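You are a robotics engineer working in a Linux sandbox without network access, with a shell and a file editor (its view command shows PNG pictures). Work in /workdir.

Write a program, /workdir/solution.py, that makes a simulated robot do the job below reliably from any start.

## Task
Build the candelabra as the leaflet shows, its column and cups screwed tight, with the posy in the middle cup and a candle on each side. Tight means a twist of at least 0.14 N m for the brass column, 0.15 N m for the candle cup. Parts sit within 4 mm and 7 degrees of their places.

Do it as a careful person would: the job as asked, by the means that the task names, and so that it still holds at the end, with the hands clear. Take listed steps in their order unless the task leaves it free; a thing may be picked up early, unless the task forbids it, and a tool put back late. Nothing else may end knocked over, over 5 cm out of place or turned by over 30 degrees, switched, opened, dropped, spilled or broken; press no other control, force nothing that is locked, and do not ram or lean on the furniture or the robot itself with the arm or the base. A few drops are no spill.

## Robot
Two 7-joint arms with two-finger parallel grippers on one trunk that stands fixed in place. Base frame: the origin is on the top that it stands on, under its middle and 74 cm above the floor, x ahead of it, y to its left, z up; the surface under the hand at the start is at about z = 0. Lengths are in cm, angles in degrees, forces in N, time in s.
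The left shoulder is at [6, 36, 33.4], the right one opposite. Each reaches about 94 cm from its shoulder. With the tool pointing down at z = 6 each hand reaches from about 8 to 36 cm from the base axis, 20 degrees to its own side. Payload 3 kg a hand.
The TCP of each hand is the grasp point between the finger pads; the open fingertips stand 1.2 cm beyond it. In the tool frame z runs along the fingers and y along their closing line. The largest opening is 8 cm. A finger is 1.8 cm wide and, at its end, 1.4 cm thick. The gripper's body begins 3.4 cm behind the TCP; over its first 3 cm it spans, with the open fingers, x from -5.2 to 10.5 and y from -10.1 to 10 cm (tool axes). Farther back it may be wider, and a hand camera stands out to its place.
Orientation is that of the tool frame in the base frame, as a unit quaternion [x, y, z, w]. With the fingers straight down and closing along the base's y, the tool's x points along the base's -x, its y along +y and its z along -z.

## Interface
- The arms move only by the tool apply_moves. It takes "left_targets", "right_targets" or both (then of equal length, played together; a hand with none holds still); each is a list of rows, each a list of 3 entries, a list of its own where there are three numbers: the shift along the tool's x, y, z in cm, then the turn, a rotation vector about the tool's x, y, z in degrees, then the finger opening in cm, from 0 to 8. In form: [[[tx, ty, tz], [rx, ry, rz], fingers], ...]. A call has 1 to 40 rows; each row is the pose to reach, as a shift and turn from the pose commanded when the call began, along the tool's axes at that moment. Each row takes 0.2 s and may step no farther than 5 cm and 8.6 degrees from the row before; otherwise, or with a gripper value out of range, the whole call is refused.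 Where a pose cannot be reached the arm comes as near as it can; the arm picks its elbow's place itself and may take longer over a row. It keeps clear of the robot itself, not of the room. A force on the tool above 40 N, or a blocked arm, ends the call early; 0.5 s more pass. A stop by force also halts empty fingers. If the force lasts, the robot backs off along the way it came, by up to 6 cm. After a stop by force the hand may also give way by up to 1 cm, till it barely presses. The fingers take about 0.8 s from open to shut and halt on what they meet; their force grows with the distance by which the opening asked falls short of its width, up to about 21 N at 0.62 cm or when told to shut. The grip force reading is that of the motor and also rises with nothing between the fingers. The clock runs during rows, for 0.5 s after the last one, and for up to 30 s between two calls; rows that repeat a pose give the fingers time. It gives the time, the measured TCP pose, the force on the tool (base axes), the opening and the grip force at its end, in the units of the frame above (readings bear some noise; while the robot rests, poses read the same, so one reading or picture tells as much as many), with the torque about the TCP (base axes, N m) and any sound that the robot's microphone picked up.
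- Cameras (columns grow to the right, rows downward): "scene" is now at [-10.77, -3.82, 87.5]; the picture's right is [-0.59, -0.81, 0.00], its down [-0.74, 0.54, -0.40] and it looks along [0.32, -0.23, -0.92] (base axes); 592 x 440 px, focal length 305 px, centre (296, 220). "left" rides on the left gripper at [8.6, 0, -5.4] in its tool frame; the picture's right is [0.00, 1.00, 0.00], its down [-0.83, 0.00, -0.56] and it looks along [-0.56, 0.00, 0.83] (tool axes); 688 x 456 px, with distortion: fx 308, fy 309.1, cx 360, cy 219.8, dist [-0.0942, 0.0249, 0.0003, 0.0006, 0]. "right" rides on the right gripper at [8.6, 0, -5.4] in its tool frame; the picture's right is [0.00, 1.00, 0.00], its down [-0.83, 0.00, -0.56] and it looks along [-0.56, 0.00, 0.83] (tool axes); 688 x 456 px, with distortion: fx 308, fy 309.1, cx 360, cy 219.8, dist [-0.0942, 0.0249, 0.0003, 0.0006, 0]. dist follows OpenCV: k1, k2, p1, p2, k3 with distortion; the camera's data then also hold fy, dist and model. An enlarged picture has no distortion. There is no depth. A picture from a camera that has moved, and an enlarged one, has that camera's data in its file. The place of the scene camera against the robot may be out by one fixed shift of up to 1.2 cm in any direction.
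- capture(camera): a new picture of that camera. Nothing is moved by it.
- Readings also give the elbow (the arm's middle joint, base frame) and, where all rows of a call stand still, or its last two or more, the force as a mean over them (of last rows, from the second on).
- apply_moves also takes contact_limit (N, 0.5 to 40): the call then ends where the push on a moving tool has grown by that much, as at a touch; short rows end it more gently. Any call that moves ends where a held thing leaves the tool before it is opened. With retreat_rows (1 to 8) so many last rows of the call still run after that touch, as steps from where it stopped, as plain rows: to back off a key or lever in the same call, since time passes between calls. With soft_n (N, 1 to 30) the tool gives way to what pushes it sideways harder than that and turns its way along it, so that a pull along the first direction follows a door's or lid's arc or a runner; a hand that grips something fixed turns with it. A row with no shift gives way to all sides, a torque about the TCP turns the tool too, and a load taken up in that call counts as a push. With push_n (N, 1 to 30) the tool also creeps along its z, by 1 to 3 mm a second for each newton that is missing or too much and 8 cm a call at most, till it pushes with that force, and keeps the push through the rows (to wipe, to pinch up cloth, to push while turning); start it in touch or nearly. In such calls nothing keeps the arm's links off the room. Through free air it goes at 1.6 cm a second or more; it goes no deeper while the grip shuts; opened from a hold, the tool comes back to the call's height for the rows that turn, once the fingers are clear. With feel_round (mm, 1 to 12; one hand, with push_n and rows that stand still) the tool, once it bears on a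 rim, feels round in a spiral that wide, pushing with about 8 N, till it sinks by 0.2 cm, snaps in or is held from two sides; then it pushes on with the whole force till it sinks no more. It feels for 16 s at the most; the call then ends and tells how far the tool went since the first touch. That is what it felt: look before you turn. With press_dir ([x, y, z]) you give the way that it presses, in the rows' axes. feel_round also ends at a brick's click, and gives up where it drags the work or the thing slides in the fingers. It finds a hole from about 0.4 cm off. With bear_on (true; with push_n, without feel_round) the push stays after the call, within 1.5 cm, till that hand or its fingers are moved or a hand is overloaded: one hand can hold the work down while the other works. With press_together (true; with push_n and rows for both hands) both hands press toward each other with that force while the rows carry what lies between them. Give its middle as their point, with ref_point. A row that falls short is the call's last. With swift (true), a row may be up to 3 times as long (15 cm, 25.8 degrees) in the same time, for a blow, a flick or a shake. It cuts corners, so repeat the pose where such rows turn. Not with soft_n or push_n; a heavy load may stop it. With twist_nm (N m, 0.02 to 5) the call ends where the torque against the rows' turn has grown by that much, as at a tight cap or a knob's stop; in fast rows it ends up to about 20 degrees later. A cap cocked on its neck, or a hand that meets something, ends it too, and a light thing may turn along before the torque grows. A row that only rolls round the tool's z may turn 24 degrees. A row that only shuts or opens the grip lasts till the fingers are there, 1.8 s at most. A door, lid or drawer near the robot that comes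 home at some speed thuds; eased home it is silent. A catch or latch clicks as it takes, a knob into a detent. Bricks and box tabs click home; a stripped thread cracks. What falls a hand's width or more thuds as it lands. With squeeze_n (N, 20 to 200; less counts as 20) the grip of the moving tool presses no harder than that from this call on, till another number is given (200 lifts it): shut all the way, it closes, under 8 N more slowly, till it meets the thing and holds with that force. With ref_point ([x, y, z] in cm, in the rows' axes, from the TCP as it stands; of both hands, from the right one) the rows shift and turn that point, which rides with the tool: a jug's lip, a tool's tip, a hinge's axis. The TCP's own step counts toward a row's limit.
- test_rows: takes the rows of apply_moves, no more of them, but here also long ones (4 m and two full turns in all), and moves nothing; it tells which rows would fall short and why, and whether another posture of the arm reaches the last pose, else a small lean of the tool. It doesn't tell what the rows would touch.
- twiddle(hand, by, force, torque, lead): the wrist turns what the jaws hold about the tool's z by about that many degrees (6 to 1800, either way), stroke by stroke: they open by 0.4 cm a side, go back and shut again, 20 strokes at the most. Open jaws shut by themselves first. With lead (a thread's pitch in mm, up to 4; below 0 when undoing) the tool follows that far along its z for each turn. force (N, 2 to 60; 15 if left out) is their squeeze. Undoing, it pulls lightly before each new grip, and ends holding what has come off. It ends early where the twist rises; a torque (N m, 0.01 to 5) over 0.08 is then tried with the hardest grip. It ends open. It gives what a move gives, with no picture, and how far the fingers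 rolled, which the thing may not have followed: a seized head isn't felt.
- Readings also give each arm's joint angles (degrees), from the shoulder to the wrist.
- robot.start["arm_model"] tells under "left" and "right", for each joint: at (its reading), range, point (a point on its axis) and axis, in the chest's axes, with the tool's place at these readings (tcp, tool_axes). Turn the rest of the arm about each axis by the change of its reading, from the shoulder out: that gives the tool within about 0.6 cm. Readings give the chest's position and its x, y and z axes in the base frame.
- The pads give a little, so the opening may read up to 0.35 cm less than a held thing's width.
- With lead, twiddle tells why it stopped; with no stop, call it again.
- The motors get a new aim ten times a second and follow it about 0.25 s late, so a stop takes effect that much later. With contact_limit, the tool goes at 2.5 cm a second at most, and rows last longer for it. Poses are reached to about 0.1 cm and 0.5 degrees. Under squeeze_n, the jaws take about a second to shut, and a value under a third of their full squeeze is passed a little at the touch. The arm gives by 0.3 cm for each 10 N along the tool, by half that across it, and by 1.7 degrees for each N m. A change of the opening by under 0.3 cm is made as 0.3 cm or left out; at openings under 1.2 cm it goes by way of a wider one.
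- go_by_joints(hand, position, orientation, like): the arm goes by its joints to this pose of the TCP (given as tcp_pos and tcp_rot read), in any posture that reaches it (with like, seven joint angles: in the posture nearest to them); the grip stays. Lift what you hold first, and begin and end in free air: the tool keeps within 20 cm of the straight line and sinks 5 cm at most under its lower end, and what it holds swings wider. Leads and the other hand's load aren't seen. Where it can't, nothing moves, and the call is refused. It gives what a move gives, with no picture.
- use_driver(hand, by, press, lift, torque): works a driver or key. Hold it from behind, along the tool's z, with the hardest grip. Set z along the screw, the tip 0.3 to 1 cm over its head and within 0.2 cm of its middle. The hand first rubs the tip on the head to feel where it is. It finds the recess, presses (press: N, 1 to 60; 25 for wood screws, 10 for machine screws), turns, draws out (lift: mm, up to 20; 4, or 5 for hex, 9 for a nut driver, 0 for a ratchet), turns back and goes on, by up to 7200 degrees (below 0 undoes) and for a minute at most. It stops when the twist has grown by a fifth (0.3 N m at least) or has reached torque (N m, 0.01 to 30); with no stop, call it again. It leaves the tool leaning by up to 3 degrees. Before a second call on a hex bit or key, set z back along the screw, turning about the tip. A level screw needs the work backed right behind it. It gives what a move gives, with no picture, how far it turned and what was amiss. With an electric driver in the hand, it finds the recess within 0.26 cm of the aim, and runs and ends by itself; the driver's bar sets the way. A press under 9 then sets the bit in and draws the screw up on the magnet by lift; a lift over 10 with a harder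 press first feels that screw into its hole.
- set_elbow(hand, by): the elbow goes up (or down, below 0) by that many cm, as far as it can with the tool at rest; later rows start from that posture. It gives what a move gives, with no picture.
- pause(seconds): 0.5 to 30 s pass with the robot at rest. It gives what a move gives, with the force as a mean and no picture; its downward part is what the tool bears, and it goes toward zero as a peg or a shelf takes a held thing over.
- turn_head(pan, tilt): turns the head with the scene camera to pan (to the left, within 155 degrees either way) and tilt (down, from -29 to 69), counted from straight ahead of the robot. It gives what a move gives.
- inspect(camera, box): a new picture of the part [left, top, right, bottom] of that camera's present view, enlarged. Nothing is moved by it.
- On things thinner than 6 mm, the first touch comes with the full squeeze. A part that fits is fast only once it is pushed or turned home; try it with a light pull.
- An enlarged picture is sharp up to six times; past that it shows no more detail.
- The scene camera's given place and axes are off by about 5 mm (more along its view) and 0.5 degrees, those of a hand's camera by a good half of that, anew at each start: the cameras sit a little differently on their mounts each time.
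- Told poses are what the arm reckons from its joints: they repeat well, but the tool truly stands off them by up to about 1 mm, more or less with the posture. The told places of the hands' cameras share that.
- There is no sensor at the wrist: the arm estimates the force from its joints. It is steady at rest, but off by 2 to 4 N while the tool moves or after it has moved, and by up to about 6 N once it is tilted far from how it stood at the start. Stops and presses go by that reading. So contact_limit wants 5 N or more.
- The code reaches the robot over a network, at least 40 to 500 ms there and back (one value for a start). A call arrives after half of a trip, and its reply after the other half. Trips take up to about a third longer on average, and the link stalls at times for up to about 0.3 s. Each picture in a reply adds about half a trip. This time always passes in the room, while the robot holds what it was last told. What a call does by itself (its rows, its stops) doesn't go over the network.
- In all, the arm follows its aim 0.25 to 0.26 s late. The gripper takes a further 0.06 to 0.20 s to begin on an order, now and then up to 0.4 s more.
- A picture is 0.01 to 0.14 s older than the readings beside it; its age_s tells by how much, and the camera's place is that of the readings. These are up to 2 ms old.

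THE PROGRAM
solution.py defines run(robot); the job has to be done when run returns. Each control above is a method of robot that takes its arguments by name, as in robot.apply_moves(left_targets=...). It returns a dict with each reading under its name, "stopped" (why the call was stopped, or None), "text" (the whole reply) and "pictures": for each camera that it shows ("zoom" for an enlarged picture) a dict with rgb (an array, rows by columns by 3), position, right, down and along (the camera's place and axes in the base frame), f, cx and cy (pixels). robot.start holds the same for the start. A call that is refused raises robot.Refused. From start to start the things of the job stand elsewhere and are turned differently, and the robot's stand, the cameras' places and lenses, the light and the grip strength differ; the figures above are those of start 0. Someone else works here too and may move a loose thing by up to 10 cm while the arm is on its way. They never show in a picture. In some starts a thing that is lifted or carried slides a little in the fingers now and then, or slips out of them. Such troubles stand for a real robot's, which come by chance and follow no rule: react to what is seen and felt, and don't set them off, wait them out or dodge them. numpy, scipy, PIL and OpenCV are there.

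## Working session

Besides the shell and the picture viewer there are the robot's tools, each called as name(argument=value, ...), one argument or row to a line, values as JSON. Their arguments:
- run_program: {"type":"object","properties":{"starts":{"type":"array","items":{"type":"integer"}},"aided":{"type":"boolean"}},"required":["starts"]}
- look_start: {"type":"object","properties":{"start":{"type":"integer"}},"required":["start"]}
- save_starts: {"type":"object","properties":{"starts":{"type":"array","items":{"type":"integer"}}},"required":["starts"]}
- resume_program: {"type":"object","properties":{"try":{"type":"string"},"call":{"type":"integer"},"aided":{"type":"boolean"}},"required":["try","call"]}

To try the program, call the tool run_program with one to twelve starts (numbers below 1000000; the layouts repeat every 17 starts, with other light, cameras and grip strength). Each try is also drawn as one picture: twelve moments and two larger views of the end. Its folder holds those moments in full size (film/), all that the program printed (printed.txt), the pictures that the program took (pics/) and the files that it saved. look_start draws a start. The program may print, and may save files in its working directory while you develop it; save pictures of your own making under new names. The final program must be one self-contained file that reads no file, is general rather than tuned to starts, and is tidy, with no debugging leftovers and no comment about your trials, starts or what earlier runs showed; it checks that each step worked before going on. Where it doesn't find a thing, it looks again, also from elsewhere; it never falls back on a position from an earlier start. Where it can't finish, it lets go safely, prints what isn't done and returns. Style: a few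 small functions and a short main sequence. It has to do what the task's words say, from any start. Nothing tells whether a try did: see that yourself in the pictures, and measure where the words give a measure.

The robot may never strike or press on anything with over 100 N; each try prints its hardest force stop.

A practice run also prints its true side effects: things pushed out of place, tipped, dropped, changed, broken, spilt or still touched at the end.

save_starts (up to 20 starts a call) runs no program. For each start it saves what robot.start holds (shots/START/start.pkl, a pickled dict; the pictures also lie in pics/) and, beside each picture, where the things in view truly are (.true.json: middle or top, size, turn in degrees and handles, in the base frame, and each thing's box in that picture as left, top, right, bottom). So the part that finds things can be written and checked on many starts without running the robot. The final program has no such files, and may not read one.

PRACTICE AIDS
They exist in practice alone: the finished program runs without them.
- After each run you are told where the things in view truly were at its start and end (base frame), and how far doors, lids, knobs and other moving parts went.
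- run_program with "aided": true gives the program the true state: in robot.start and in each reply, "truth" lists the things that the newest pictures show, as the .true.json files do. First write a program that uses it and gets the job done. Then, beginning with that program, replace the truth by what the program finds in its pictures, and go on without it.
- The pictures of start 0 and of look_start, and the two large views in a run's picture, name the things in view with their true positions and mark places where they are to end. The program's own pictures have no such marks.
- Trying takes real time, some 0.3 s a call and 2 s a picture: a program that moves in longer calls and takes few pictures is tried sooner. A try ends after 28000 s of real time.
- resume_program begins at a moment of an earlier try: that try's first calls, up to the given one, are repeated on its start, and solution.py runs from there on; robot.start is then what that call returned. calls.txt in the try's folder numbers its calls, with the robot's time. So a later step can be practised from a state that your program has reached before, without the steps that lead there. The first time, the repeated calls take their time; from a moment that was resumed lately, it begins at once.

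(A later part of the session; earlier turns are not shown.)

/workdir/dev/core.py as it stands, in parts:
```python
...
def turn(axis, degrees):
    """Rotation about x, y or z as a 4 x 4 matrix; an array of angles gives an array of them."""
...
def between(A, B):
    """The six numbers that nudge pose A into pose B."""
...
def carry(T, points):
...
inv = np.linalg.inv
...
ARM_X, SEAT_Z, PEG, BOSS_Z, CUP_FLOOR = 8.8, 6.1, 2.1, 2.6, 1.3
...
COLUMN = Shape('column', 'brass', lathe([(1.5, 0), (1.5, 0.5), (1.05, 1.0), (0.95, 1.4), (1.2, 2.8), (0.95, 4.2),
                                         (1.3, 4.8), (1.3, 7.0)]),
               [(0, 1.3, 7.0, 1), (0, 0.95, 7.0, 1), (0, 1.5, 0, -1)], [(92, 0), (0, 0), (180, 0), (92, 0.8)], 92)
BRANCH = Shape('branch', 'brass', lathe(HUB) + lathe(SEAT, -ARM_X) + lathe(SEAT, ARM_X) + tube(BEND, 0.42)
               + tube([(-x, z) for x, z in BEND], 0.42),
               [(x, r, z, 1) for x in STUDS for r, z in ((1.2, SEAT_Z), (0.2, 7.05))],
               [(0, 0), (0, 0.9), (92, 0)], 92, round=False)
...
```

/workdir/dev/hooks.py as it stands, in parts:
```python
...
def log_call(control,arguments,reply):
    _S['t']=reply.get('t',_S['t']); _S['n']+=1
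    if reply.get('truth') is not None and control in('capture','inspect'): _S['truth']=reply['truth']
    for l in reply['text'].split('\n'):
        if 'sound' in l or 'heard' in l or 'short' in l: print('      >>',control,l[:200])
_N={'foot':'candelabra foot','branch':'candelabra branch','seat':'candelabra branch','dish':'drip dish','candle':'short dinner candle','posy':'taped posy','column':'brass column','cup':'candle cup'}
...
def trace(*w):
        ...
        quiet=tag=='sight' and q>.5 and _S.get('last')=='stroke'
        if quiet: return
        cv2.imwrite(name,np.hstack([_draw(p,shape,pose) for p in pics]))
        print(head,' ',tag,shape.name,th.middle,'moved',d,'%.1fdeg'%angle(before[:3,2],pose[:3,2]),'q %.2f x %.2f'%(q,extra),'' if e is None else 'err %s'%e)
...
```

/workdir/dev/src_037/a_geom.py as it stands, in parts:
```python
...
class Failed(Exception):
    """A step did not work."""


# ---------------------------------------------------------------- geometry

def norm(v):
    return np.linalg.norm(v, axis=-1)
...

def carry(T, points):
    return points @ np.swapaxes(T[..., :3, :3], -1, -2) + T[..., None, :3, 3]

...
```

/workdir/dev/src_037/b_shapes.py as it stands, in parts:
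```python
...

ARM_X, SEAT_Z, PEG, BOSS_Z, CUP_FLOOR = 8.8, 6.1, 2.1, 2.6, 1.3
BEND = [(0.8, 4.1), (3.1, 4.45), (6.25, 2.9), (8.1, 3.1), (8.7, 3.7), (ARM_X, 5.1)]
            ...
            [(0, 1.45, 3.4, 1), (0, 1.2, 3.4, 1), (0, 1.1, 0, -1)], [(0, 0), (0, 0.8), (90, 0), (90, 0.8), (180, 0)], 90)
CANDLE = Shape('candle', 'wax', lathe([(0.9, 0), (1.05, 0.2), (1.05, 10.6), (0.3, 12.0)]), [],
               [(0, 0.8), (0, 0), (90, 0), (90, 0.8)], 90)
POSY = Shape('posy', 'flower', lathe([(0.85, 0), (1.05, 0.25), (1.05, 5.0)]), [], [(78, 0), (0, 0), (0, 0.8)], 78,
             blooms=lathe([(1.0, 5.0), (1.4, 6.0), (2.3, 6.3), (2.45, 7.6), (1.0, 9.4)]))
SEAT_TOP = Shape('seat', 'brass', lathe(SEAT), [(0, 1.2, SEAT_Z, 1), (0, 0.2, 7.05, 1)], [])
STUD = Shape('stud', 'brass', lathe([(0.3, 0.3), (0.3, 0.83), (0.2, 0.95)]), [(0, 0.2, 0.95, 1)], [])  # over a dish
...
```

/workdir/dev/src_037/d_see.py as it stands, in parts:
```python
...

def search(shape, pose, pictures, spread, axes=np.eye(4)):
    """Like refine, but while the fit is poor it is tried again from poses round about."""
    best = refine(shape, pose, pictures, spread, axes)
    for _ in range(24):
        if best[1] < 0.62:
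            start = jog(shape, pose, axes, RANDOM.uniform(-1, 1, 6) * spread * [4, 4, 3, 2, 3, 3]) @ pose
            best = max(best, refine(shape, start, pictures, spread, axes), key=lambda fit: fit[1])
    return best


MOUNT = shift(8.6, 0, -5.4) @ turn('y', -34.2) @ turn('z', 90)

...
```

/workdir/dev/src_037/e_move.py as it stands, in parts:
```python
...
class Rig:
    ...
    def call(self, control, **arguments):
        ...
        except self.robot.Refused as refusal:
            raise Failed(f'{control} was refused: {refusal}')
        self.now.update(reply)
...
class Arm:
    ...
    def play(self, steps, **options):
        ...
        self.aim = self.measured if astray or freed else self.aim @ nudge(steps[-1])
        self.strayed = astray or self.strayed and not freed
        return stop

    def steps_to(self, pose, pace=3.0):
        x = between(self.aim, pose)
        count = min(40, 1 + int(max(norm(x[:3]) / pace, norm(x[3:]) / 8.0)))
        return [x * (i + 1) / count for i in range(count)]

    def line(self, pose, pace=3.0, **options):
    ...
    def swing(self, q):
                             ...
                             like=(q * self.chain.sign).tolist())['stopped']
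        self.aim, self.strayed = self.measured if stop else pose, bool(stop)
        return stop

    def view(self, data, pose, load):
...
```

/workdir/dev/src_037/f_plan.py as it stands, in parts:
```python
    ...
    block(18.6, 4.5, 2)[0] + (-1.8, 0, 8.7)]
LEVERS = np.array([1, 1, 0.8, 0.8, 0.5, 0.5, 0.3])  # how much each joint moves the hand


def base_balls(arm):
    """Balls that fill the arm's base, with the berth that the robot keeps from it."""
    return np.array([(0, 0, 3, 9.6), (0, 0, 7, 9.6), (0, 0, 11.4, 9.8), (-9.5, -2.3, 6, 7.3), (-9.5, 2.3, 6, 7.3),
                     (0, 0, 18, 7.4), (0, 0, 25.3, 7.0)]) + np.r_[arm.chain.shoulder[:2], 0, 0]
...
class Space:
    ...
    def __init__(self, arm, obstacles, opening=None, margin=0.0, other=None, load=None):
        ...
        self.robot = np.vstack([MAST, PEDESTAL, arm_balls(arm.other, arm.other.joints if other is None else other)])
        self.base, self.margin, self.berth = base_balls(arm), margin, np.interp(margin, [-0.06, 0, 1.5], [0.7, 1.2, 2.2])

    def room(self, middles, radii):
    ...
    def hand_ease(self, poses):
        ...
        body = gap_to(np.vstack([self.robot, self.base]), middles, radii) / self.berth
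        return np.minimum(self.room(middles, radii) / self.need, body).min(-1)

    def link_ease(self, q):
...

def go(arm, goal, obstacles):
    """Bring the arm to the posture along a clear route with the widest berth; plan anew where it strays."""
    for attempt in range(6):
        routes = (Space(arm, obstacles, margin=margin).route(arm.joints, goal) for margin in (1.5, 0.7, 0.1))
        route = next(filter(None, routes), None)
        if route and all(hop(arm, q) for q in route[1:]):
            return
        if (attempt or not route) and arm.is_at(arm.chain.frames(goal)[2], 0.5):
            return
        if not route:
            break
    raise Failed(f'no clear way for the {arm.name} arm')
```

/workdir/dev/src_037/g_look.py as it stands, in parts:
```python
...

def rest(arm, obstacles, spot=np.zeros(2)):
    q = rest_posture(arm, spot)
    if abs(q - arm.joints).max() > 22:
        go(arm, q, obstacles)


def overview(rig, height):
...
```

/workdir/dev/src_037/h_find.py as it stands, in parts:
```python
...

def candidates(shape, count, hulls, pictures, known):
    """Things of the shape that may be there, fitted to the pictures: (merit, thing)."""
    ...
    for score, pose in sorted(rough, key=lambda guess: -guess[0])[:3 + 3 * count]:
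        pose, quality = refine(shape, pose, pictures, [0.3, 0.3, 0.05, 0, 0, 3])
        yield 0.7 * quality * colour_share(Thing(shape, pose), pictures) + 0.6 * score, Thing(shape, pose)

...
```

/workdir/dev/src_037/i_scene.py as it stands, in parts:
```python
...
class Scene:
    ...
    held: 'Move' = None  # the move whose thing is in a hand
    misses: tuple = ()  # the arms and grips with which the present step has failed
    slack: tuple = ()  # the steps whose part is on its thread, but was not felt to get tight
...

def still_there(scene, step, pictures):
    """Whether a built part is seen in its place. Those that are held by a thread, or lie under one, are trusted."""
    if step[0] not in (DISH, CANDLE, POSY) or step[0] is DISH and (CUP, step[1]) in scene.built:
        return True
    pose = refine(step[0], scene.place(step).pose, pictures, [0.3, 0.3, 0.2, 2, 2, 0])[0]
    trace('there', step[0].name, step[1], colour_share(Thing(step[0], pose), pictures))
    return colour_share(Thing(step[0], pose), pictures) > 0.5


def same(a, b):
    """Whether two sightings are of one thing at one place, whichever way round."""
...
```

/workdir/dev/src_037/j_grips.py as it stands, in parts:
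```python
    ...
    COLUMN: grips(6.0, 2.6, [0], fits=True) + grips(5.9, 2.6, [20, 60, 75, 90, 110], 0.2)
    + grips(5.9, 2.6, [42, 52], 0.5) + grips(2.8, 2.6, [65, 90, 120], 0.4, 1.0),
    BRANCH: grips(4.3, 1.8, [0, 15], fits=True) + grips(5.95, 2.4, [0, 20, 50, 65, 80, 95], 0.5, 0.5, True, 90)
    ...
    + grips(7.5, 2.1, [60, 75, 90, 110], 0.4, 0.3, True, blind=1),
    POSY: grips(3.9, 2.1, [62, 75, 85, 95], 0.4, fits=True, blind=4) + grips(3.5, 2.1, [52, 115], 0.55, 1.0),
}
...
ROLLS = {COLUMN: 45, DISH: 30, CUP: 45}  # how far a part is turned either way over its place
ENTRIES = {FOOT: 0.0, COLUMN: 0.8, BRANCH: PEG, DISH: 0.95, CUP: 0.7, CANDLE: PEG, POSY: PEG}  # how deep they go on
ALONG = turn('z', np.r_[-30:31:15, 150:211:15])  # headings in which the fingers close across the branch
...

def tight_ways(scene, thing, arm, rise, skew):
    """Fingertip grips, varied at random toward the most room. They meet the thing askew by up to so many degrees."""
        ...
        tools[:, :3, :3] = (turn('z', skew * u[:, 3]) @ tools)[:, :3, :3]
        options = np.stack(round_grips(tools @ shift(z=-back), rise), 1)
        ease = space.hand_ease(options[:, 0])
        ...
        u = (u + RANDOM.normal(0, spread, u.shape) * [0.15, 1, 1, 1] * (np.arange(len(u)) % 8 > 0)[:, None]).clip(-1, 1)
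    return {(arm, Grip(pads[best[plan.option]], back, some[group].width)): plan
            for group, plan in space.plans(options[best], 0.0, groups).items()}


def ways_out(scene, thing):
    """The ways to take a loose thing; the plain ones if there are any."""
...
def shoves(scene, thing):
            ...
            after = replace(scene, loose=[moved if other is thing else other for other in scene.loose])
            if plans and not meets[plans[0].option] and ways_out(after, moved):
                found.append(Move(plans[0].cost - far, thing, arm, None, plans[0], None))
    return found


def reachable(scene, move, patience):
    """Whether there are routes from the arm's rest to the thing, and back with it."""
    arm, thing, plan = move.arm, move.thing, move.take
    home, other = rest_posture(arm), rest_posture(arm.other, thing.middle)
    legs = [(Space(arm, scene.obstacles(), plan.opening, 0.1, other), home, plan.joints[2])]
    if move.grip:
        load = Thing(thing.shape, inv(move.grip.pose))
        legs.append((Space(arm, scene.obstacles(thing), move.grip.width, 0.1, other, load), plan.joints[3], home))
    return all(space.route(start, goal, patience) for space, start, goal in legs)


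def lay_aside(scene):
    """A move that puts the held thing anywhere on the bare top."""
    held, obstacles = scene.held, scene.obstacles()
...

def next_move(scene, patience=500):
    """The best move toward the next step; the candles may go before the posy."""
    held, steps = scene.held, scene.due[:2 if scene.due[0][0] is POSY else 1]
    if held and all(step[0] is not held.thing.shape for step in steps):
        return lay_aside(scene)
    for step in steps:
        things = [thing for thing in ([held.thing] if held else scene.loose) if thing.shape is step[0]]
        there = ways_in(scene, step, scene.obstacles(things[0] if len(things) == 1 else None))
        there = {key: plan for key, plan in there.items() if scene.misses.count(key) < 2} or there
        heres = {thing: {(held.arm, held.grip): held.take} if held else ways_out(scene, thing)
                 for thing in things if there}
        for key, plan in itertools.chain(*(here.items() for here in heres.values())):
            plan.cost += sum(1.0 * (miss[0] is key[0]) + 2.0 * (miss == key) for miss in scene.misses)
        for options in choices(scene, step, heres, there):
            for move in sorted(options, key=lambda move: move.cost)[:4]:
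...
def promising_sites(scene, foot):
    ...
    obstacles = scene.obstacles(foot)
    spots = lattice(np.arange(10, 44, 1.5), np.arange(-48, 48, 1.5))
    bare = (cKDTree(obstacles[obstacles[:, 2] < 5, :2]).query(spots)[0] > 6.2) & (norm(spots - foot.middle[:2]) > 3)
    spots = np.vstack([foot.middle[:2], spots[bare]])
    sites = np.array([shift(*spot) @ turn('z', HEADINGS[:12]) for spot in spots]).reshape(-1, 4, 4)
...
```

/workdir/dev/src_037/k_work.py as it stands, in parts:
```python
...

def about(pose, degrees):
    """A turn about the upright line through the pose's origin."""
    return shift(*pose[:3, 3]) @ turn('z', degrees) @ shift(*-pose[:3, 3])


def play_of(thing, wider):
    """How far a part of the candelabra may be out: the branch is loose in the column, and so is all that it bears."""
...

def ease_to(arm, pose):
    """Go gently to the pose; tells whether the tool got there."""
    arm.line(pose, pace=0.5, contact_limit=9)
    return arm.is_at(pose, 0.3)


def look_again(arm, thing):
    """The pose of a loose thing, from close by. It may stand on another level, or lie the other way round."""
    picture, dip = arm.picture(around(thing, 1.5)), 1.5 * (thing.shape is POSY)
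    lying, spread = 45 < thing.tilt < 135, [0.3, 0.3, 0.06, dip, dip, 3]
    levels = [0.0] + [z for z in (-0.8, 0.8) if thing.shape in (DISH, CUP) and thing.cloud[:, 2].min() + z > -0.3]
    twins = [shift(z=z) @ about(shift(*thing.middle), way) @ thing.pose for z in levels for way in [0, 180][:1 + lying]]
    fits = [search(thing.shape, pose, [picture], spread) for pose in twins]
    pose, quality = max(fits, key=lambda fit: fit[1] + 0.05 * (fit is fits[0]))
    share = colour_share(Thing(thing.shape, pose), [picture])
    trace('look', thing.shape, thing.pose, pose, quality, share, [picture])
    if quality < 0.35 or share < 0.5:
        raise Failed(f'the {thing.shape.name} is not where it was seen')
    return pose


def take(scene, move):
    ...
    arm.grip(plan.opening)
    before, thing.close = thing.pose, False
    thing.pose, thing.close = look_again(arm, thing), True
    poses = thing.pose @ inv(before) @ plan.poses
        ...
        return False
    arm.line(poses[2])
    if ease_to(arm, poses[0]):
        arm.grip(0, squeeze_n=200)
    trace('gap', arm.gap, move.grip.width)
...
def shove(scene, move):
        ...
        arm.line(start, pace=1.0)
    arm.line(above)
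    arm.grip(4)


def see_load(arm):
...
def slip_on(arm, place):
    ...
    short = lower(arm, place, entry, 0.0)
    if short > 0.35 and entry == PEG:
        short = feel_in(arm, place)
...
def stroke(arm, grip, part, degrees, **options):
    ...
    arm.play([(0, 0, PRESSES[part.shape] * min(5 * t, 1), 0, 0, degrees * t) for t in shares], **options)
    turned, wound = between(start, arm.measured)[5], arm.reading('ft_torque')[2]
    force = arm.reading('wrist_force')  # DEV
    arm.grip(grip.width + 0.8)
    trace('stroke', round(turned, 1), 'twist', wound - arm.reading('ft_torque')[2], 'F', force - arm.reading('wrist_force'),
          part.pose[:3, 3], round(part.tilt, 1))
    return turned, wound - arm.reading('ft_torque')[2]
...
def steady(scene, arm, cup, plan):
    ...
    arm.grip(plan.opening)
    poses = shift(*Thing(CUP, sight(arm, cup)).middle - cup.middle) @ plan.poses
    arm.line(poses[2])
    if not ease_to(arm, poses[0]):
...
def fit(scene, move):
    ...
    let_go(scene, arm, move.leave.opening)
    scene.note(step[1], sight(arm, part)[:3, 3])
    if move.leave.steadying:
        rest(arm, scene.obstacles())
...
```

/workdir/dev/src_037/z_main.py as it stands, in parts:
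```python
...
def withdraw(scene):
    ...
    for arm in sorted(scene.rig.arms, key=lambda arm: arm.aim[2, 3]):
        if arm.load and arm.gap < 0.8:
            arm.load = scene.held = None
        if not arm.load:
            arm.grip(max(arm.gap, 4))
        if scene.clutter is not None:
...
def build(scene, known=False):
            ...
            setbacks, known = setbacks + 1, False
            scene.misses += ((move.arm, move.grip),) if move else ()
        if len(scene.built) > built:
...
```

```bash
cd /workdir; cat > /tmp/e1.py <<'E'
from sub import *
sub('b_shapes.py',
("8.8, 6.1, 2.1, 2.6, 1.3","8.8, 6.1, 2.1, 2.6, 1.0"),
("(1.05, 10.6), (0.3, 12.0)]","(1.05, 11.2), (0.3, 12.6)]"),
("""POSY = Shape('posy', 'flower', lathe([(0.85, 0), (1.05, 0.25), (1.05, 5.0)]), [], [(78, 0), (0, 0), (0, 0.8)], 78,
             blooms=lathe([(1.0, 5.0), (1.4, 6.0), (2.3, 6.3), (2.45, 7.6), (1.0, 9.4)]))
""","""BLOOMS = Shape('blooms', 'flower', lathe([(1.0, 5.0), (1.4, 6.0), (2.3, 6.3), (2.45, 7.6), (1.0, 9.4)]), [], [])
POSY = Shape('posy', 'flower', lathe([(0.85, 0), (1.05, 0.25), (1.05, 5.0)]), [], [(78, 0), (0, 0), (0, 0.8)], 78,
             blooms=BLOOMS.pieces)
SCONCE = Shape('cup', 'brass', CUP.pieces + [piece - (0, 0, 0.25) for piece in DISH.pieces], CUP.rings[:2], [])
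"""))
swap('d_see.py','search','''
def search(shape, pose, pictures, spread, axes=np.eye(4)):
    """Like refine, but while the fit is poor it is tried again from round about, and from where the best one lies."""
    best = refine(shape, pose, pictures, spread, axes)
    for wide in np.tile([(4, 4, 1, 0, 0, 0), (4, 4, 3, 2, 3, 3), (0.7, 0.7, 0.3, 0, 0, 0)], (12, 1)):
        if best[1] < 0.8:
            start = pose if wide[0] > 1 else shift(*(Thing(shape, best[0]).middle - Thing(shape, pose).middle)[:2]) @ pose
            fit = refine(shape, jog(shape, start, axes, RANDOM.uniform(-wide, wide) * spread) @ start, pictures, spread, axes)
            best = fit if fit[1] > best[1] + 0.04 else best
    return best
''')
sub('e_move.py',
("""        self.strayed = astray or self.strayed and not freed
        return stop
""","""        self.strayed = astray or self.strayed and not freed
        return self.still_holding(stop)

    def still_holding(self, stop):
        if self.load and stop and 'left the tool' in stop:
            raise Failed(f'the {self.load.shape.name} slipped from the fingers')
        return stop
"""),
("""        self.aim, self.strayed = self.measured if stop else pose, bool(stop)
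        return stop
""","""        self.aim, self.strayed = self.measured if stop else pose, bool(stop)
        return self.still_holding(stop)
"""))
sub('f_plan.py',
("LEVERS = np.array([1, 1, 0.8, 0.8, 0.5, 0.5, 0.3])  # how much each joint moves the hand\n",
 "LEVERS = np.array([1, 1, 0.8, 0.8, 0.5, 0.5, 0.3])  # how much each joint moves the hand\nHOP = np.array([45, 35, 45, 45, 50, 50, 85])  # how far each joint is sent at a time\n"),
("(0, 0, 7, 9.6), (0, 0, 11.4, 9.8)","(0, 0, 7, 10.2), (0, 0, 11.4, 10.2)"),
("""        self.base, self.margin, self.berth = base_balls(arm), margin, np.interp(margin, [-0.06, 0, 1.5], [0.7, 1.2, 2.2])
""","""        self.base, self.margin, self.berth = base_balls(arm), margin, np.interp(margin, [0, 1.5], [1.2, 2.2])
        self.level = load.pose[:3, 2] if load and load.shape is FOOT else None  # the foot is carried level
"""),
("""        return np.minimum(self.room(middles, radii) / self.need, body).min(-1)
""","""        upright = np.inf if self.level is None else (poses[..., 2, :3] @ self.level - 0.7) / 0.08
        return np.minimum(np.minimum(self.room(middles, radii) / self.need, body).min(-1), upright)
"""))
swap('f_plan.py','hop','''
def hop(arm, q):
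    """Go by the joints to a posture near by; tells whether the tool got there."""
    try:
        stop = arm.swing(q)
    except Refusal as why:
        trace('refused', arm.name, arm.joints.round(), q.round(), arm.other.joints.round(), why)
        stop = arm.through(arm.chain.frames(np.linspace(arm.joints, q, 40))[2][1:], contact_limit=20)
    if stop and 'force' in stop:
        raise Failed(f'the {arm.name} arm met something on its way')
    if stop or abs(arm.joints - q).max() > 12:  # DEV
        trace('astray', arm.name, (arm.joints - q).round(), stop)  # DEV
    return not stop and arm.is_at(arm.chain.frames(q)[2], 1.5)


def keep_to(space, start, goal):
    """Go straight by the joints; tells whether that worked. The robot may hold the elbow otherwise, if there is room."""
    arm, planned = space.arm, min(space.ease(np.linspace(start, goal, 40)).min(), 1)
    for _ in range(10):
        hops = 1 + int((abs(goal - arm.joints) / HOP).max())
        if space.ease(np.linspace(arm.joints, goal, 40)).min() < planned - 0.35 - 0.1 / (0.25 + space.margin):
            break
        if not hop(arm, arm.joints + (goal - arm.joints) / hops):
            break
        if hops == 1:
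            return True
    return False
''')
swap('f_plan.py','go','''
def go(arm, goal, obstacles):
    """Bring the arm to the posture along a clear route with the widest berth; plan anew where it strays."""
    for _ in range(5):
        for space in (Space(arm, obstacles, margin=margin) for margin in (1.5, 0.7, 0.1)):
            route = space.route(arm.joints, goal)
            if route:
                break
        if route and all(keep_to(space, *leg) for leg in zip(route, route[1:])):
            return
        trace('replan', arm.name, bool(route))
        if arm.is_at(arm.chain.frames(goal)[2], 0.5):
            return
        if not route:
            break
    raise Failed(f'no clear way for the {arm.name} arm')
''')
sub('a_geom.py',('''    """A step did not work."""
''','''    """A step did not work."""


class Refusal(Failed):
    """The robot did not take a call."""
'''))
sub('e_move.py',("raise Failed(f'{control} was refused: {refusal}')","raise Refusal(f'{control} was refused: {refusal}')"))
swap('g_look.py','rest','''
def rest(arm, obstacles, spot=np.zeros(2)):
    q = rest_posture(arm, spot)
    if norm(arm_balls(arm, q) - arm_balls(arm, arm.joints)).max() > 6:
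        go(arm, q, obstacles)
''')
swap('i_scene.py','still_there','''
def still_there(scene, step, pictures):
    """Whether a built part is seen in its place. Those that are held by a thread, or lie under one, are trusted."""
    if step[0] not in (DISH, CANDLE, POSY) or step[0] is DISH and (CUP, step[1]) in scene.built:
        return True
    pose = refine(step[0], scene.place(step).pose, pictures, [0.3, 0.3, 0.2, 2, 2, 0])[0]
    share = colour_share(Thing(BLOOMS if step[0] is POSY else step[0], pose), pictures)
    trace('there', step[0].name, step[1], share)
    return share > 0.5
''')
E
./py /tmp/e1.py && ./build; cat > /tmp/bl.py <<'E'
from mock import *
for r in (0,2,3,4,9,13,16,7):
    run='037_start%d'%r; fs=sorted(glob.glob(f'/workdir/runs/{run}/survey_*'))
    sc=state_of(run,9999)
    out=[]
    for f in (fs[0],)+tuple(fs[-2:]):
        P=load_survey(f); pose=refine(POSY,sc.place((POSY,0.)).pose,P,[.3,.3,.2,2,2,0])[0]
        out.append('%s tape %.2f blooms %.2f'%(f[-8:-4],colour_share(Thing(POSY,pose),P),colour_share(Thing(BLOOMS,pose),P)))
    print(r,out)
E
./py /tmp/bl.py
```

```text
0 ['0094 tape 0.00 blooms 0.21', '0094 tape 0.00 blooms 0.21', '1702 tape 0.76 blooms 0.91']
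2 ['0068 tape 0.13 blooms 0.43', '0068 tape 0.13 blooms 0.43', '1338 tape 0.45 blooms 0.91']
3 ['0065 tape 0.00 blooms 0.04', '1290 tape 0.00 blooms 0.10', '1542 tape 1.00 blooms 0.95']
4 ['0066 tape 0.00 blooms 0.29', '1868 tape 0.39 blooms 0.95', '1928 tape 0.79 blooms 0.94']
9 ['0065 tape 0.00 blooms 0.01', '0065 tape 0.00 blooms 0.01', '1320 tape 0.79 blooms 0.90']
13 ['0061 tape 0.00 blooms 0.01', '0658 tape 0.00 blooms 0.01', '1491 tape 1.00 blooms 0.88']
16 ['0067 tape 0.13 blooms 0.42', '1353 tape 0.00 blooms 0.00', '1664 tape 0.10 blooms 0.73']
7 ['0073 tape 0.00 blooms 0.01', '0073 tape 0.00 blooms 0.01', '0261 tape 0.00 blooms 0.02']
```

```bash
cd /workdir; cat > /tmp/e2.py <<'E'
from sub import *
sub('i_scene.py',("    return share > 0.5\n","    return share > 0.55\n"),
("misses: tuple = ()  # the arms and grips with which the present step has failed","misses: tuple = ()  # the moves with which the present step has failed"))
sub('j_grips.py',
("+ grips(5.9, 2.6, [42, 52], 0.5) + grips(2.8, 2.6, [65, 90, 120], 0.4, 1.0),",
 "+ grips(5.9, 2.6, [42, 52], 0.5) + grips(4.7, 2.6, [55, 120], 0.4, 1.0) + grips(2.8, 2.6, [65, 90, 120], 0.4, 1.0),"),
("grips(3.5, 2.1, [52, 115], 0.55, 1.0),","grips(3.5, 2.1, [52, 115], 0.55, 1.0, blind=3),"),
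("CUP: 0.7, CANDLE: PEG, POSY: PEG}","CUP: 0.7, CANDLE: 2.4, POSY: 2.4}"),
("def tight_ways(scene, thing, arm, rise, skew):","def fingertip_ways(scene, thing, arm, skew):"),
("round_grips(tools @ shift(z=-back), rise)","round_grips(tools @ shift(z=-back), rise_of(thing))"),
("""    return {(arm, Grip(pads[best[plan.option]], back, some[group].width)): plan
""","""    return {(arm, Grip(pads[best[plan.option]], back, some[group].width, some[group].cost)): plan
"""),
("def fingertip_ways(",'''def rise_of(thing):
    """How far a loose thing has to be lifted to come free of its stand."""
    return 2.8 if thing.shape in (BRANCH, CANDLE) and thing.tilt < 30 and thing.pose[2, 3] > 0.4 else 0.7


def plain_ways(scene, thing, table=GRIPS):
    """The ways to take a loose thing with the grips of the table."""
    return ways(keys_for(scene, table.get(thing.shape, [])), spun(thing), scene.obstacles(), rise_of(thing))


def fingertip_ways('''),
("""            if plans and not meets[plans[0].option] and ways_out(after, moved):
                found.append(Move(plans[0].cost - far, thing, arm, None, plans[0], None))
""","""            if plans and not meets[plans[0].option]:
                easy = bool(plain_ways(after, moved))
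                if easy or tight_ways(after, moved):
                    found.append(Move(plans[0].cost - far - 6 * easy, thing, arm, None, plans[0], None))
"""),
("""    spots = lattice(np.arange(10, 44, 1.5), np.arange(-48, 48, 1.5))
    bare =""","""    spots = lattice(np.arange(10, 44, 1.5), np.arange(-48, 48, 1.5))
    spots = spots[norm(spots) > 14]
    bare ="""))
swap('j_grips.py','ways_out','''
def tight_ways(scene, thing):
    """The ways to take a loose thing that has little room round it: by its ends, or with the fingertips."""
    found = plain_ways(scene, thing, ENDWISE)
    for skew in (0, 15, 30) if 45 < thing.tilt < 135 else (0,) * (thing.shape is not FOOT):
        found = found or {key: plan for arm in scene.rig.arms
                          for key, plan in fingertip_ways(scene, thing, arm, skew).items()}
    return found
''')
swap('j_grips.py','reachable','''
def reachable(scene, move, patience):
    """Whether there are routes between the arm's rest and both ends of the move."""
    arm, thing, take, leave = move.arm, move.thing, move.take, move.leave
    home, other = rest_posture(arm), rest_posture(arm.other, thing.middle)
    legs = [] if scene.held else [(Space(arm, scene.obstacles(), take.opening, 0.1, other), take.joints[2])]
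    if move.grip:
        there = leave.steadying[1].joints[0] if leave.steadying else rest_posture(arm.other, leave.poses[3, :3, 3])
        for posture, plan in [(other, take)] * (not scene.held) + [(there, leave)]:
            load = Thing(thing.shape, inv(move.grip.pose))
            legs.append((Space(arm, scene.obstacles(thing), move.grip.width, 0.1, posture, load), plan.joints[3]))
    return all(space.route(home, q, patience) for space, q in legs)
''')
swap('j_grips.py','choices','''
def forfeit(scene, arm, plan):
    """The added cost of a way that is like those that have failed."""
    return sum((miss.arm is arm) * (1.5 + 3 * (norm(between(miss.take.poses[0], plan.poses[0])[3:]) < 20))
               for miss in scene.misses)


def carries(scene, step, heres, there):
    """Lists of moves toward the step, given the ways to take each thing: straight to the place, or else by a new grip."""
    for (arm, _), plan in itertools.chain(*(here.items() for here in heres.values())):
        plan.cost += forfeit(scene, arm, plan)
    yield [move for thing, here in heres.items() for move in moves(thing, here, there, step)]
    for thing, here in heres.items():
        for arm in sorted({arm for arm, _ in here}, key=lambda arm: min(here[key].cost for key in here if key[0] is arm)):
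            yield regrip(scene, thing, {key: plan for key, plan in here.items() if key[0] is arm}, there)


def choices(scene, step):
    """Lists of moves toward the step, the plainest first. A thing is pushed if it can't be gripped where it is."""
    held = scene.held
    things = [thing for thing in ([held.thing] if held else scene.loose) if thing.shape is step[0]]
    there = things and ways_in(scene, step, scene.obstacles(things[0] if len(things) == 1 else None))
    if not there:
        return
    failed = [(miss.arm, miss.grip) for miss in scene.misses]
    there = {key: plan for key, plan in there.items() if failed.count(key) < 2} or there
    if held:
        yield from carries(scene, step, {held.thing: {(held.arm, held.grip): held.take}}, there)
        return
    yield from carries(scene, step, {thing: plain_ways(scene, thing) for thing in things}, there)
    tight = carries(scene, step, {thing: tight_ways(scene, thing) for thing in things}, there)
    pushes = (shoves(scene, thing) for thing in things)
    yield from itertools.chain(pushes, tight) if len(scene.misses) > 1 else itertools.chain(tight, pushes)


def next_steps(scene):
    """The steps that may come next, the best first. The candles go before the posy where they stand in its way."""
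    if scene.due[0][0] is not POSY:
        return scene.due[:1]
    alone = replace(scene, loose=[thing for thing in scene.loose if thing.shape is POSY])
    hindered = any(plain_ways(alone, posy) and not plain_ways(scene, posy) for posy in alone.loose)
    return scene.due[:2][::-1 if hindered else 1]
''')
swap('j_grips.py','next_move','''
def next_move(scene, patience=500):
    """The best move toward the next step."""
    for step in next_steps(scene):
        for options in choices(scene, step):
            for move in sorted(options, key=lambda move: move.cost)[:4]:
                if reachable(scene, move, patience):
                    return move
    if scene.held:
        return lay_aside(scene)
    shape = scene.due[0][0]
    seen = any(thing.shape is shape for thing in scene.loose)
    raise Failed(f'no way to bring a {shape.name} to its place' if seen else f'no {shape.name} is seen')
''')
swap('k_work.py','ease_to','''
def ease_to(arm, pose):
    """Go gently to the pose; tells whether the tool got there. As the force is only estimated, a stop is tried twice."""
    for _ in range(2):
        if arm.line(pose, pace=0.5, contact_limit=9):  # DEV
            trace('eased', between(arm.measured, pose), arm.reading('wrist_force'), arm.rig.now['stopped'])
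        if arm.is_at(pose, 0.3):
            return True
    return False
''')
sub('k_work.py',
("""    if quality < 0.35 or share < 0.5:
        raise Failed(f'the {thing.shape.name} is not where it was seen')
    return pose
""","""    if quality > 0.35 and share > 0.5:
        return pose
    if thing.shape is POSY and thing in seen_by_blooms(thing, picture):
        return thing.pose
    raise Failed(f'the {thing.shape.name} is not where it was seen')
""".replace("thing in seen_by_blooms(thing, picture)","colour_share(Thing(BLOOMS, thing.pose), [picture]) > 0.7")),
("""    before, thing.close = thing.pose, False
    thing.pose, thing.close""","""    before, thing.close = thing.pose, False
    thing.pose, thing.close"""),
("""        arm.line(poses[2])
        thing.close = False
""","""        arm.line(poses[2])
"""),
("if short > 0.35 and entry == PEG:","if short > 0.35 and entry >= PEG:"),
("""    poses = shift(*Thing(CUP, sight(arm, cup)).middle - cup.middle) @ plan.poses
""","""    seen = Thing(CUP, sight(arm, Thing(SCONCE, cup.pose))).middle
    poses = shift(*seen - cup.middle) @ plan.poses
    scene.note(carry(inv(scene.site), seen[None])[0, 0], seen)
"""),
("""    scene.note(step[1], sight(arm, part)[:3, 3])
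""","""    seen = sight(arm, part)
    if part.shape not in (CANDLE, POSY):
        scene.note(step[1], seen[:3, 3])
"""),
("""    arm.line(above)
    arm.grip(4)
""","""    arm.line(above)
    arm.grip(4)
    scene.misses = ()
"""),
("""    turned, wound = between(start, arm.measured)[5], arm.reading('ft_torque')[2]
""","""    turned, wound = between(start, arm.measured)[5], arm.reading('ft_torque')[2]
"""),
("part.pose[:3, 3], round(part.tilt, 1))","part.pose[:3, 3], round(part.tilt, 1), 'spring', between(start, arm.measured)[5] - turned, 'abs', wound)"),
)
sub('z_main.py',
("""        if arm.load and arm.gap < 0.8:
            arm.load = scene.held = None
        if not arm.load:
""","""        if arm.load:
            arm.grip(0)
        if arm.load and arm.gap < 0.8:
            arm.load = scene.held = None
        if not arm.load:
"""),
("scene.misses += ((move.arm, move.grip),) if move else ()","scene.misses += (move,) if move else ()"))
E
./py /tmp/e2.py && ./build; grep -n "ways_out" src/*.py dev/*.py | grep -v "dev/core\|src_0"
```

```text
(no output)
```

```bash
cd /workdir; cat > /tmp/e3.py <<'E'
from sub import *
swap('k_work.py','ease_to','''
def ease_to(arm, pose):
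    """Go gently to the pose; tells whether the tool got there. As the force is only estimated, it tries twice."""
    for _ in range(2):
        arm.line(pose, pace=0.5, contact_limit=9)
        if arm.is_at(pose, 0.3):
            return True
        trace('eased', between(arm.measured, pose), arm.reading('wrist_force'), arm.rig.now['stopped'])
    return False
''')
swap('j_grips.py','reachable','''
def reachable(scene, move, patience):
    """Whether there are routes from the arm's rest to the thing, back with it, and on to where it is left."""
    arm, thing, take, leave = move.arm, move.thing, move.take, move.leave
    home, other = rest_posture(arm), rest_posture(arm.other, thing.middle)
    legs = [(Space(arm, scene.obstacles(), take.opening, 0.1, other), home, take.joints[2])]
    if move.grip:
        loaded = functools.partial(Space, arm, scene.obstacles(thing), move.grip.width, 0.1,
                                   load=Thing(thing.shape, inv(move.grip.pose)))
        later = leave.steadying[1].joints[0] if leave.steadying else rest_posture(arm.other, leave.poses[3, :3, 3])
        legs += [(loaded(other), take.joints[3], home), (loaded(later), home, leave.joints[3])]
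    return all(space.route(start, goal, patience) for space, start, goal in legs[2 * bool(scene.held):])
''')
sub('/workdir/dev/hooks.py',
("""        if quiet: return
""","""        if tag=='sight' and _S.get('last')=='stroke' and tr:
            t=min((t for t in _S['truth'] if t['name']==_N[shape.name]),key=lambda t:norm(th.middle-t['centre'])); print(head,'  yaw',t['yaw'],t['centre'],t['tilt'],'err',e)
        if quiet: return
"""),
("""    _S['t']=reply.get('t',_S['t']); _S['n']+=1
""","""    _S['t']=reply.get('t',_S['t']); _S['n']+=1
    if __name__!='core':
        with open('calls.pkl','ab') as f: _pk.dump((control,{k:v for k,v in arguments.items() if 'targets' not in k},{k:v for k,v in reply.items() if k not in('pictures','truth','text')}),f)
"""))
E
./py /tmp/e3.py && ./build; cat dev/lg; timeout 560 dev/two "1 -v" "14 -v"
```

```text
#!/usr/bin/env python3
import sys,re
run=sys.argv[1]; w=int(sys.argv[2]) if len(sys.argv)>2 else 170
t0=float(sys.argv[3]) if len(sys.argv)>3 else 0; t1=float(sys.argv[4]) if len(sys.argv)>4 else 1e9
skip=sys.argv[5].split(',') if len(sys.argv)>5 else []
buf=[];t=0
for l in open(f'/workdir/runs/{run}/trace.txt'):
    l=l.rstrip(); m=re.match(r'\[ *(\d+)\]',l)
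    if m: t=int(m.group(1))
    if not t0<=t<=t1: continue
    m=re.search(r'stroke (-?\d+) twist (\S+)',l)
    if m: buf.append(m.group(1)+'/'+m.group(2)); continue
    if any(re.search(r'\] +'+s,l) for s in skip): continue
    if buf: print('    ',' '.join(buf)); buf=[]
    print(re.sub(' +',' ',l)[:w])
if buf: print('    ',' '.join(buf))
      site [43.  0.] 75  4.0905207931429315 14 12 120
1 site [43.  0.] 75 (119s): fooL-22 colL-52* colL0 braR20 disL15 disL15 disR-25* disR0 cupR0 cupL0 cupL70* cupL0 posR-62 canR-42 canR-42 | t 728 swings 176 cpu 246
       route m0.1 None 1s; foot route m0.1 None 1s; cup lower l room -0.2 body 2.3 ball 40 at [ 19. -15.   1.]; cup release l room -0.2 body 2.4 ball 40 at [ 19. -15.   1.]; posy route m1.5 6 3s
         rehearsal: no way to bring a column to its place 71
      site [26.5  4.5] 135  5.116079217328458 8 1 71
         rehearsal: no way to bring a column to its place 113
      site [26.5  3. ] 0  5.2823414468775995 8 1 113
         rehearsal: no way to bring a column to its place 154
      site [ 43. -30.] 90  6.071946710185831 8 1 154
14 site [26.  4.] 135 (154s): fooR0 FAILED: no way to bring a column to its place | t 38 swings 14 cpu 198
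```

```bash
cd /workdir; cat > /tmp/w14.py <<'E'
from mock import *
import core
sc=scene_for(14); sc.site=shift(26.5,4.5)@turn('z',135); sc.loose=[t for t in sc.loose if t.shape is not FOOT]; sc.built=STEPS[:1]
col=next(t for t in sc.loose if t.shape is COLUMN); print(col.middle,col.pose[:3,2])
for flip in (0,1):
    if flip: col.pose=about(shift(*col.middle),180)@col.pose
    print('plain',len(plain_ways(sc,col)),'end',len(plain_ways(sc,col,ENDWISE)))
    for skew in (0,15,30):
        for arm in sc.rig.arms:
            t=time.process_time(); W=fingertip_ways(sc,col,arm,skew)
            print(flip,skew,arm.name,[(gname(g),round(p.cost,1)) for (a,g),p in W.items()],'%.1fs'%(time.process_time()-t))
E
./py /tmp/w14.py
```

```text
[ 1.46 23.24  1.42] [-0.87  0.5  -0.03]
plain 0 end 0
0 0 left [] 1.1s
0 0 right [] 1.2s
0 15 left [] 1.2s
0 15 right [] 1.2s
0 30 left [] 1.2s
0 30 right [] 1.5s
plain 0 end 0
1 0 left [] 1.3s
1 0 right [] 1.4s
1 15 left [] 1.6s
1 15 right [] 1.7s
1 30 left [('(lean 64 z6.3)', np.float64(10.2)), ('(lean 61 z6.2)', np.float64(8.0)), ('(lean 61 z6.4)', np.float64(8.2)), ('(lean -50 z6.1)', np.float64(6.3)), ('(lean -42 z6.4)', np.float64(5.0)), ('(lean -42 z6.4)', np.float64(5.0))] 2.3s
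1 30 right [('(lean 65 z6.4)', np.float64(6.1)), ('(lean 60 z6.2)', np.float64(5.2)), ('(lean 61 z6.1)', np.float64(5.3)), ('(lean -44 z6.5)', np.float64(5.2))] 2.3s
```

```bash
cd /workdir; grep -h "look" runs/03[67]_start*/trace.txt | grep -E " 1[0-9][0-9]\.[0-9]deg" | cut -c1-120; cat > /tmp/fl.py <<'E'
from mock import *
# survey fit of both orientations for the lying column / cups
for run in sorted(glob.glob('/workdir/runs/037_*')):
    r=run.split('/')[-1]; fs=sorted(glob.glob(run+'/survey_*'))
    for f in fs[:6 if r.endswith('14') else 1]:
        t=float(f[-8:-4]); sc=state_of(r,t); P=load_survey(f)
        for th in sc.loose:
            if th.shape in (COLUMN,CUP) and th.tilt>45:
                out=[]
                for way in (0,180):
                    p,q=refine(th.shape,about(shift(*th.middle),way)@th.pose,P,[.3,.3,.05,0,0,3]); out.append('%s q %.2f c %.2f'%(p[:2,2],q,colour_share(Thing(th.shape,p),P)))
                print(r,t,th.shape.name,th.middle,*out)
E
./py /tmp/fl.py
```

```text
[  190]   look column [23.47  6.12  1.43] moved [0.12 0.13 0.  ] 175.9deg q 0.93 x 0.89 err [-0.03 -0.08  0.03]
[  306]   look column [ 2.08 22.8   1.49] moved [ 0.53 -0.14  0.07] 172.6deg q 0.95 x 0.78 err [ 0.08 -0.1   0.09]
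[  570]   look column [ 2.08 22.96  1.44] moved [ 0.52 -0.22  0.02] 173.6deg q 0.94 x 0.80 err [0.08 0.06 0.04]
[  717]   look column [ 2.06 22.85  1.4 ] moved [ 0.45 -0.29 -0.02] 172.9deg q 0.95 x 0.78 err [ 0.06 -0.05  0.  ]
[  121]   look column [ 2.42 18.29  1.43] moved [ 0.45  0.06 -0.  ] 174.3deg q 0.98 x 0.82 err [ 0.12 -0.01  0.03]
[  142]   look column [17.18  0.39  1.44] moved [ 0.12 -0.17  0.01] 175.6deg q 0.92 x 0.91 err [-0.02 -0.11  0.04]
[  165]   look column [ 27.33 -47.94   1.43] moved [0.01 0.05 0.01] 175.5deg q 0.94 x 0.85 err [ 0.03 -0.04  0.03]
[  119]   look column [11.26 -2.26  1.43] moved [-0.12  0.02  0.  ] 176.0deg q 0.89 x 0.87 err [-0.04  0.04  0.03]
[  102]   look column [7.94 0.39 1.42] moved [-0.01 -0.01 -0.  ] 174.0deg q 0.90 x 0.90 err [-0.06  0.09  0.02]
[  860]   look cup [15.72 23.59  1.45] moved [ 0.32  0.19 -0.01] 168.0deg q 0.98 x 0.81 err [0.02 0.09 0.05]
037_start0 94.0 column [ 12.38 -16.4    1.43] [ 0.74 -0.67] q 0.94 c 0.80 [-0.74  0.67] q 0.87 c 0.77
037_start1 67.0 column [  5.26 -11.99   1.44] [-0.99 -0.15] q 0.88 c 0.84 [0.99 0.15] q 0.86 c 0.83
037_start1 67.0 cup [ 15.73 -17.69   1.45] [-0.65 -0.76] q 0.80 c 0.76 [0.64 0.76] q 0.82 c 0.76
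037_start13 61.0 column [23.63 13.64  1.42] [ 0.32 -0.95] q 0.84 c 0.77 [-0.31  0.95] q 0.88 c 0.78
037_start14 80.0 column [ 1.79 22.87  1.42] [ 0.88 -0.46] q 0.91 c 0.81 [-0.88  0.48] q 0.87 c 0.80
037_start14 202.0 column [ 1.54 22.94  1.42] [-0.86  0.5 ] q 0.85 c 0.78 [ 0.87 -0.48] q 0.84 c 0.76
037_start14 202.0 cup [31.44 22.3   1.46] [ 0.14 -0.99] q 0.92 c 0.75 [-0.17  0.99] q 0.89 c 0.74
037_start14 407.0 column [ 1.88 22.92  1.43] [ 0.9  -0.43] q 0.96 c 0.80 [-0.91  0.42] q 0.86 c 0.80
037_start14 523.0 column [ 1.56 23.18  1.43] [-0.88  0.47] q 0.85 c 0.81 [ 0.88 -0.47] q 0.90 c 0.79
037_start14 523.0 cup [31.4  22.4   1.45] [ 0.15 -0.99] q 0.93 c 0.75 [-0.17  0.99] q 0.88 c 0.73
037_start14 673.0 column [ 1.61 23.14  1.42] [-0.87  0.48] q 0.86 c 0.80 [ 0.89 -0.46] q 0.88 c 0.79
037_start14 673.0 cup [31.43 22.35  1.46] [ 0.14 -0.99] q 0.96 c 0.74 [-0.17  0.99] q 0.87 c 0.73
037_start14 825.0 column [ 1.89 22.9   1.42] [ 0.9  -0.44] q 0.91 c 0.80 [-0.89  0.46] q 0.89 c 0.81
037_start14 825.0 cup [31.26 22.23  1.46] [-0.2   0.98] q 0.87 c 0.74 [ 0.16 -0.99] q 0.93 c 0.75
037_start16 67.0 column [ 1.97 18.22  1.43] [-0.65 -0.76] q 0.85 c 0.76 [0.63 0.77] q 0.86 c 0.78
037_start2 68.0 column [ 3.28 15.21  1.42] [-0.49 -0.87] q 0.95 c 0.85 [0.49 0.87] q 0.90 c 0.82
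037_start3 65.0 column [17.06  0.56  1.42] [ 1.   -0.01] q 0.85 c 0.78 [-1.   -0.01] q 0.89 c 0.81
037_start4 66.0 column [ 27.31 -48.     1.42] [ 0.98 -0.18] q 0.82 c 0.79 [-0.98  0.18] q 0.91 c 0.81
037_start7 73.0 column [11.38 -2.28  1.43] [ 0.39 -0.92] q 0.84 c 0.72 [-0.37  0.93] q 0.87 c 0.73
037_start9 65.0 column [7.95 0.4  1.42] [ 0.22 -0.97] q 0.85 c 0.79 [-0.18  0.98] q 0.88 c 0.82
037_start9 65.0 cup [15.4  23.4   1.46] [ 0.98 -0.18] q 0.83 c 0.78 [-0.99  0.16] q 0.89 c 0.79
```

```bash
cd /workdir; cat > /tmp/e4.py <<'E'
from sub import *
sub('h_find.py',
("""        pose, quality = refine(shape, pose, pictures, [0.3, 0.3, 0.05, 0, 0, 3])
""","""        fits = [refine(shape, twin, pictures, [0.3, 0.3, 0.05, 0, 0, 3]) for twin in either_way(Thing(shape, pose))]
        pose, quality = max(fits, key=lambda fit: fit[1])
"""),
("def candidates(",'''def either_way(thing):
    """The thing's pose, and for a lying one that looks much the same from both ends, the reverse."""
    alike = thing.shape in (COLUMN, CUP, CANDLE) and 45 < thing.tilt < 135
    return [about(shift(*thing.middle), way) @ thing.pose for way in [0, 180][:1 + alike]]


def candidates('''))
sub('k_work.py',
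('''def about(pose, degrees):
    """A turn about the upright line through the pose's origin."""
    return shift(*pose[:3, 3]) @ turn('z', degrees) @ shift(*-pose[:3, 3])


''',''),
("""    lying, spread = 45 < thing.tilt < 135, [0.3, 0.3, 0.06, dip, dip, 3]
""",""),
("""    twins = [shift(z=z) @ about(shift(*thing.middle), way) @ thing.pose for z in levels for way in [0, 180][:1 + lying]]
    fits = [search(thing.shape, pose, [picture], spread) for pose in twins]
""","""    fits = [search(thing.shape, shift(z=z) @ pose, [picture], [0.3, 0.3, 0.06, dip, dip, 3])
            for z in levels for pose in either_way(thing)]
"""))
sub('a_geom.py',("def carry(T, points):",'''def about(pose, degrees):
    """A turn about the upright line through the pose's origin."""
    return shift(*pose[:3, 3]) @ turn('z', degrees) @ shift(*-pose[:3, 3])


def carry(T, points):'''))
sub('j_grips.py',("+ grips(2.8, 2.6, [65, 90, 120], 0.4, 1.0),","+ grips(2.8, 2.6, [65, 90, 120], 0.4, 1.0)\n    + grips(0.7, 3.0, [132], 0.5, 5.0),"))
E
./py /tmp/e4.py && ./build; cat dev/svs.py; ls /tmp/d.py && cat /tmp/d.py
```

```text
from sv import *
PATHS={int(p.split('start')[1].split('/')[0])%17:p for p in sorted(glob.glob('/workdir/runs/02[5678]_start*/survey.pkl'))}
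def truth_of(k):
    "all things of layout k, merged over the survey's pictures"
    out=[]
    for p in survey_of(PATHS[k]):
        for t in p.truth or []:
            if not any(t['name']==o['name'] and norm(np.subtract(t['centre'],o['centre']))<.5 for o in out): out.append(t)
    return out
def balanced(k):
    ps=survey_of(PATHS[k]) if k in PATHS else survey_of(k)
    for p in ps:
        T=p.pose@inv(MOUNT)
        u=p.project(carry(T,np.array([(0.9,s*y,z) for s in(-1,1) for y,z in zip(np.linspace(5.25,5.9,20),np.linspace(-.8,-3,20))])))
        p.red=p.red-np.median(lookup(p.red,u)); p.yellow=p.yellow-np.median(lookup(p.yellow,u))
    return ps
NAMES={'candelabra foot':FOOT,'candelabra branch':BRANCH,'drip dish':DISH,'short dinner candle':CANDLE,'taped posy':POSY,'brass column':COLUMN,'candle cup':CUP}
SH={s.name:s for s in KIT+STANDS}
def scene_of(k):
    th,C=pickle.load(open(f'/workdir/dev/scene{k}.pkl','rb')); return [Thing(SH[n],shift(z=POSY.rested(78)[2,3]-P[2,3])@P if n=='posy' and P[2,2]<.9 else P) for n,P in th],C
JET=cv2.applyColorMap(np.arange(256,dtype=np.uint8)[None],cv2.COLORMAP_JET)[0].tolist()
def topmap(things,C,sc=4,extra=()):
    im=np.zeros((80*sc,180*sc,3),np.uint8)
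    for pts,r in [(C,sc//2)]+[(t.cloud,1) for t in things]:
        for p in pts[np.argsort(pts[:,2])]:
            c=JET[int(min(255,30+p[2]*8))]; u=(int((90-p[1])*sc),int((72-p[0])*sc))
            cv2.rectangle(im,(u[0]-r,u[1]-r),(u[0]+r-1,u[1]+r-1),c,-1)
    for x,y,r in [(0,0,4.6),(6,36,10),(6,-36,10)]+list(extra): cv2.circle(im,(int((90-y)*sc),int((72-x)*sc)),int(r*sc),(255,255,255),1)
    return im
/tmp/d.py
from svs import *
import time,sys
NM=dict(NAMES,**{'parts board':STANDS[0],'candle holder block':STANDS[1],'branch holder':STANDS[2]})
for k in map(int,sys.argv[1:]):
    ps=balanced(k); T=truth_of(k); t=time.time(); H=colour_hulls(ps); known=[]
    line=[]
    ALL.clear(); known=find(STANDS,H,ps,[])
    for s in STANDS+list(dict.fromkeys(KIT)):
        if s not in STANDS: known+=find([s]*KIT.count(s),H,ps,known)
        F=[t for t in known if t.shape is s]; AL=[t for t in ALL if t.shape is s]
        tr=[t for t in T if NM.get(t['name']) is s]
        def err(f):
            if not tr: return 0,0
            o=min(tr,key=lambda t:norm(f.middle-t['centre'])); return norm((f.middle-o['centre'])[:2 if s in STANDS else 3]),abs(angle(f.pose[:3,2],UP)-o['tilt'])
        good=lambda f:err(f)[0]<.6 and err(f)[1]<15
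        far=[f.merit for f in AL if err(f)[0]>2]; near=[f.merit for f in AL if err(f)[0]<2 and not good(f)]
        line.append(f"{s.name} "+','.join(f"{f.merit:.2f}"+('' if good(f) else '!!')+f"/{err(f)[0]:.2f}" for f in F)+(' MISSING' if len(F)<max(1,KIT.count(s)) else '')+f" [{max(near,default=0):.2f} {max(far,default=0):.2f}]")
    print(k,'%.0fs'%(time.time()-t),' '.join(line))
    C=clutter_in(ps,known); pickle.dump(([(t.shape.name,t.pose) for t in known],C),open(f'/workdir/dev/scene{k}.pkl','wb'))
```

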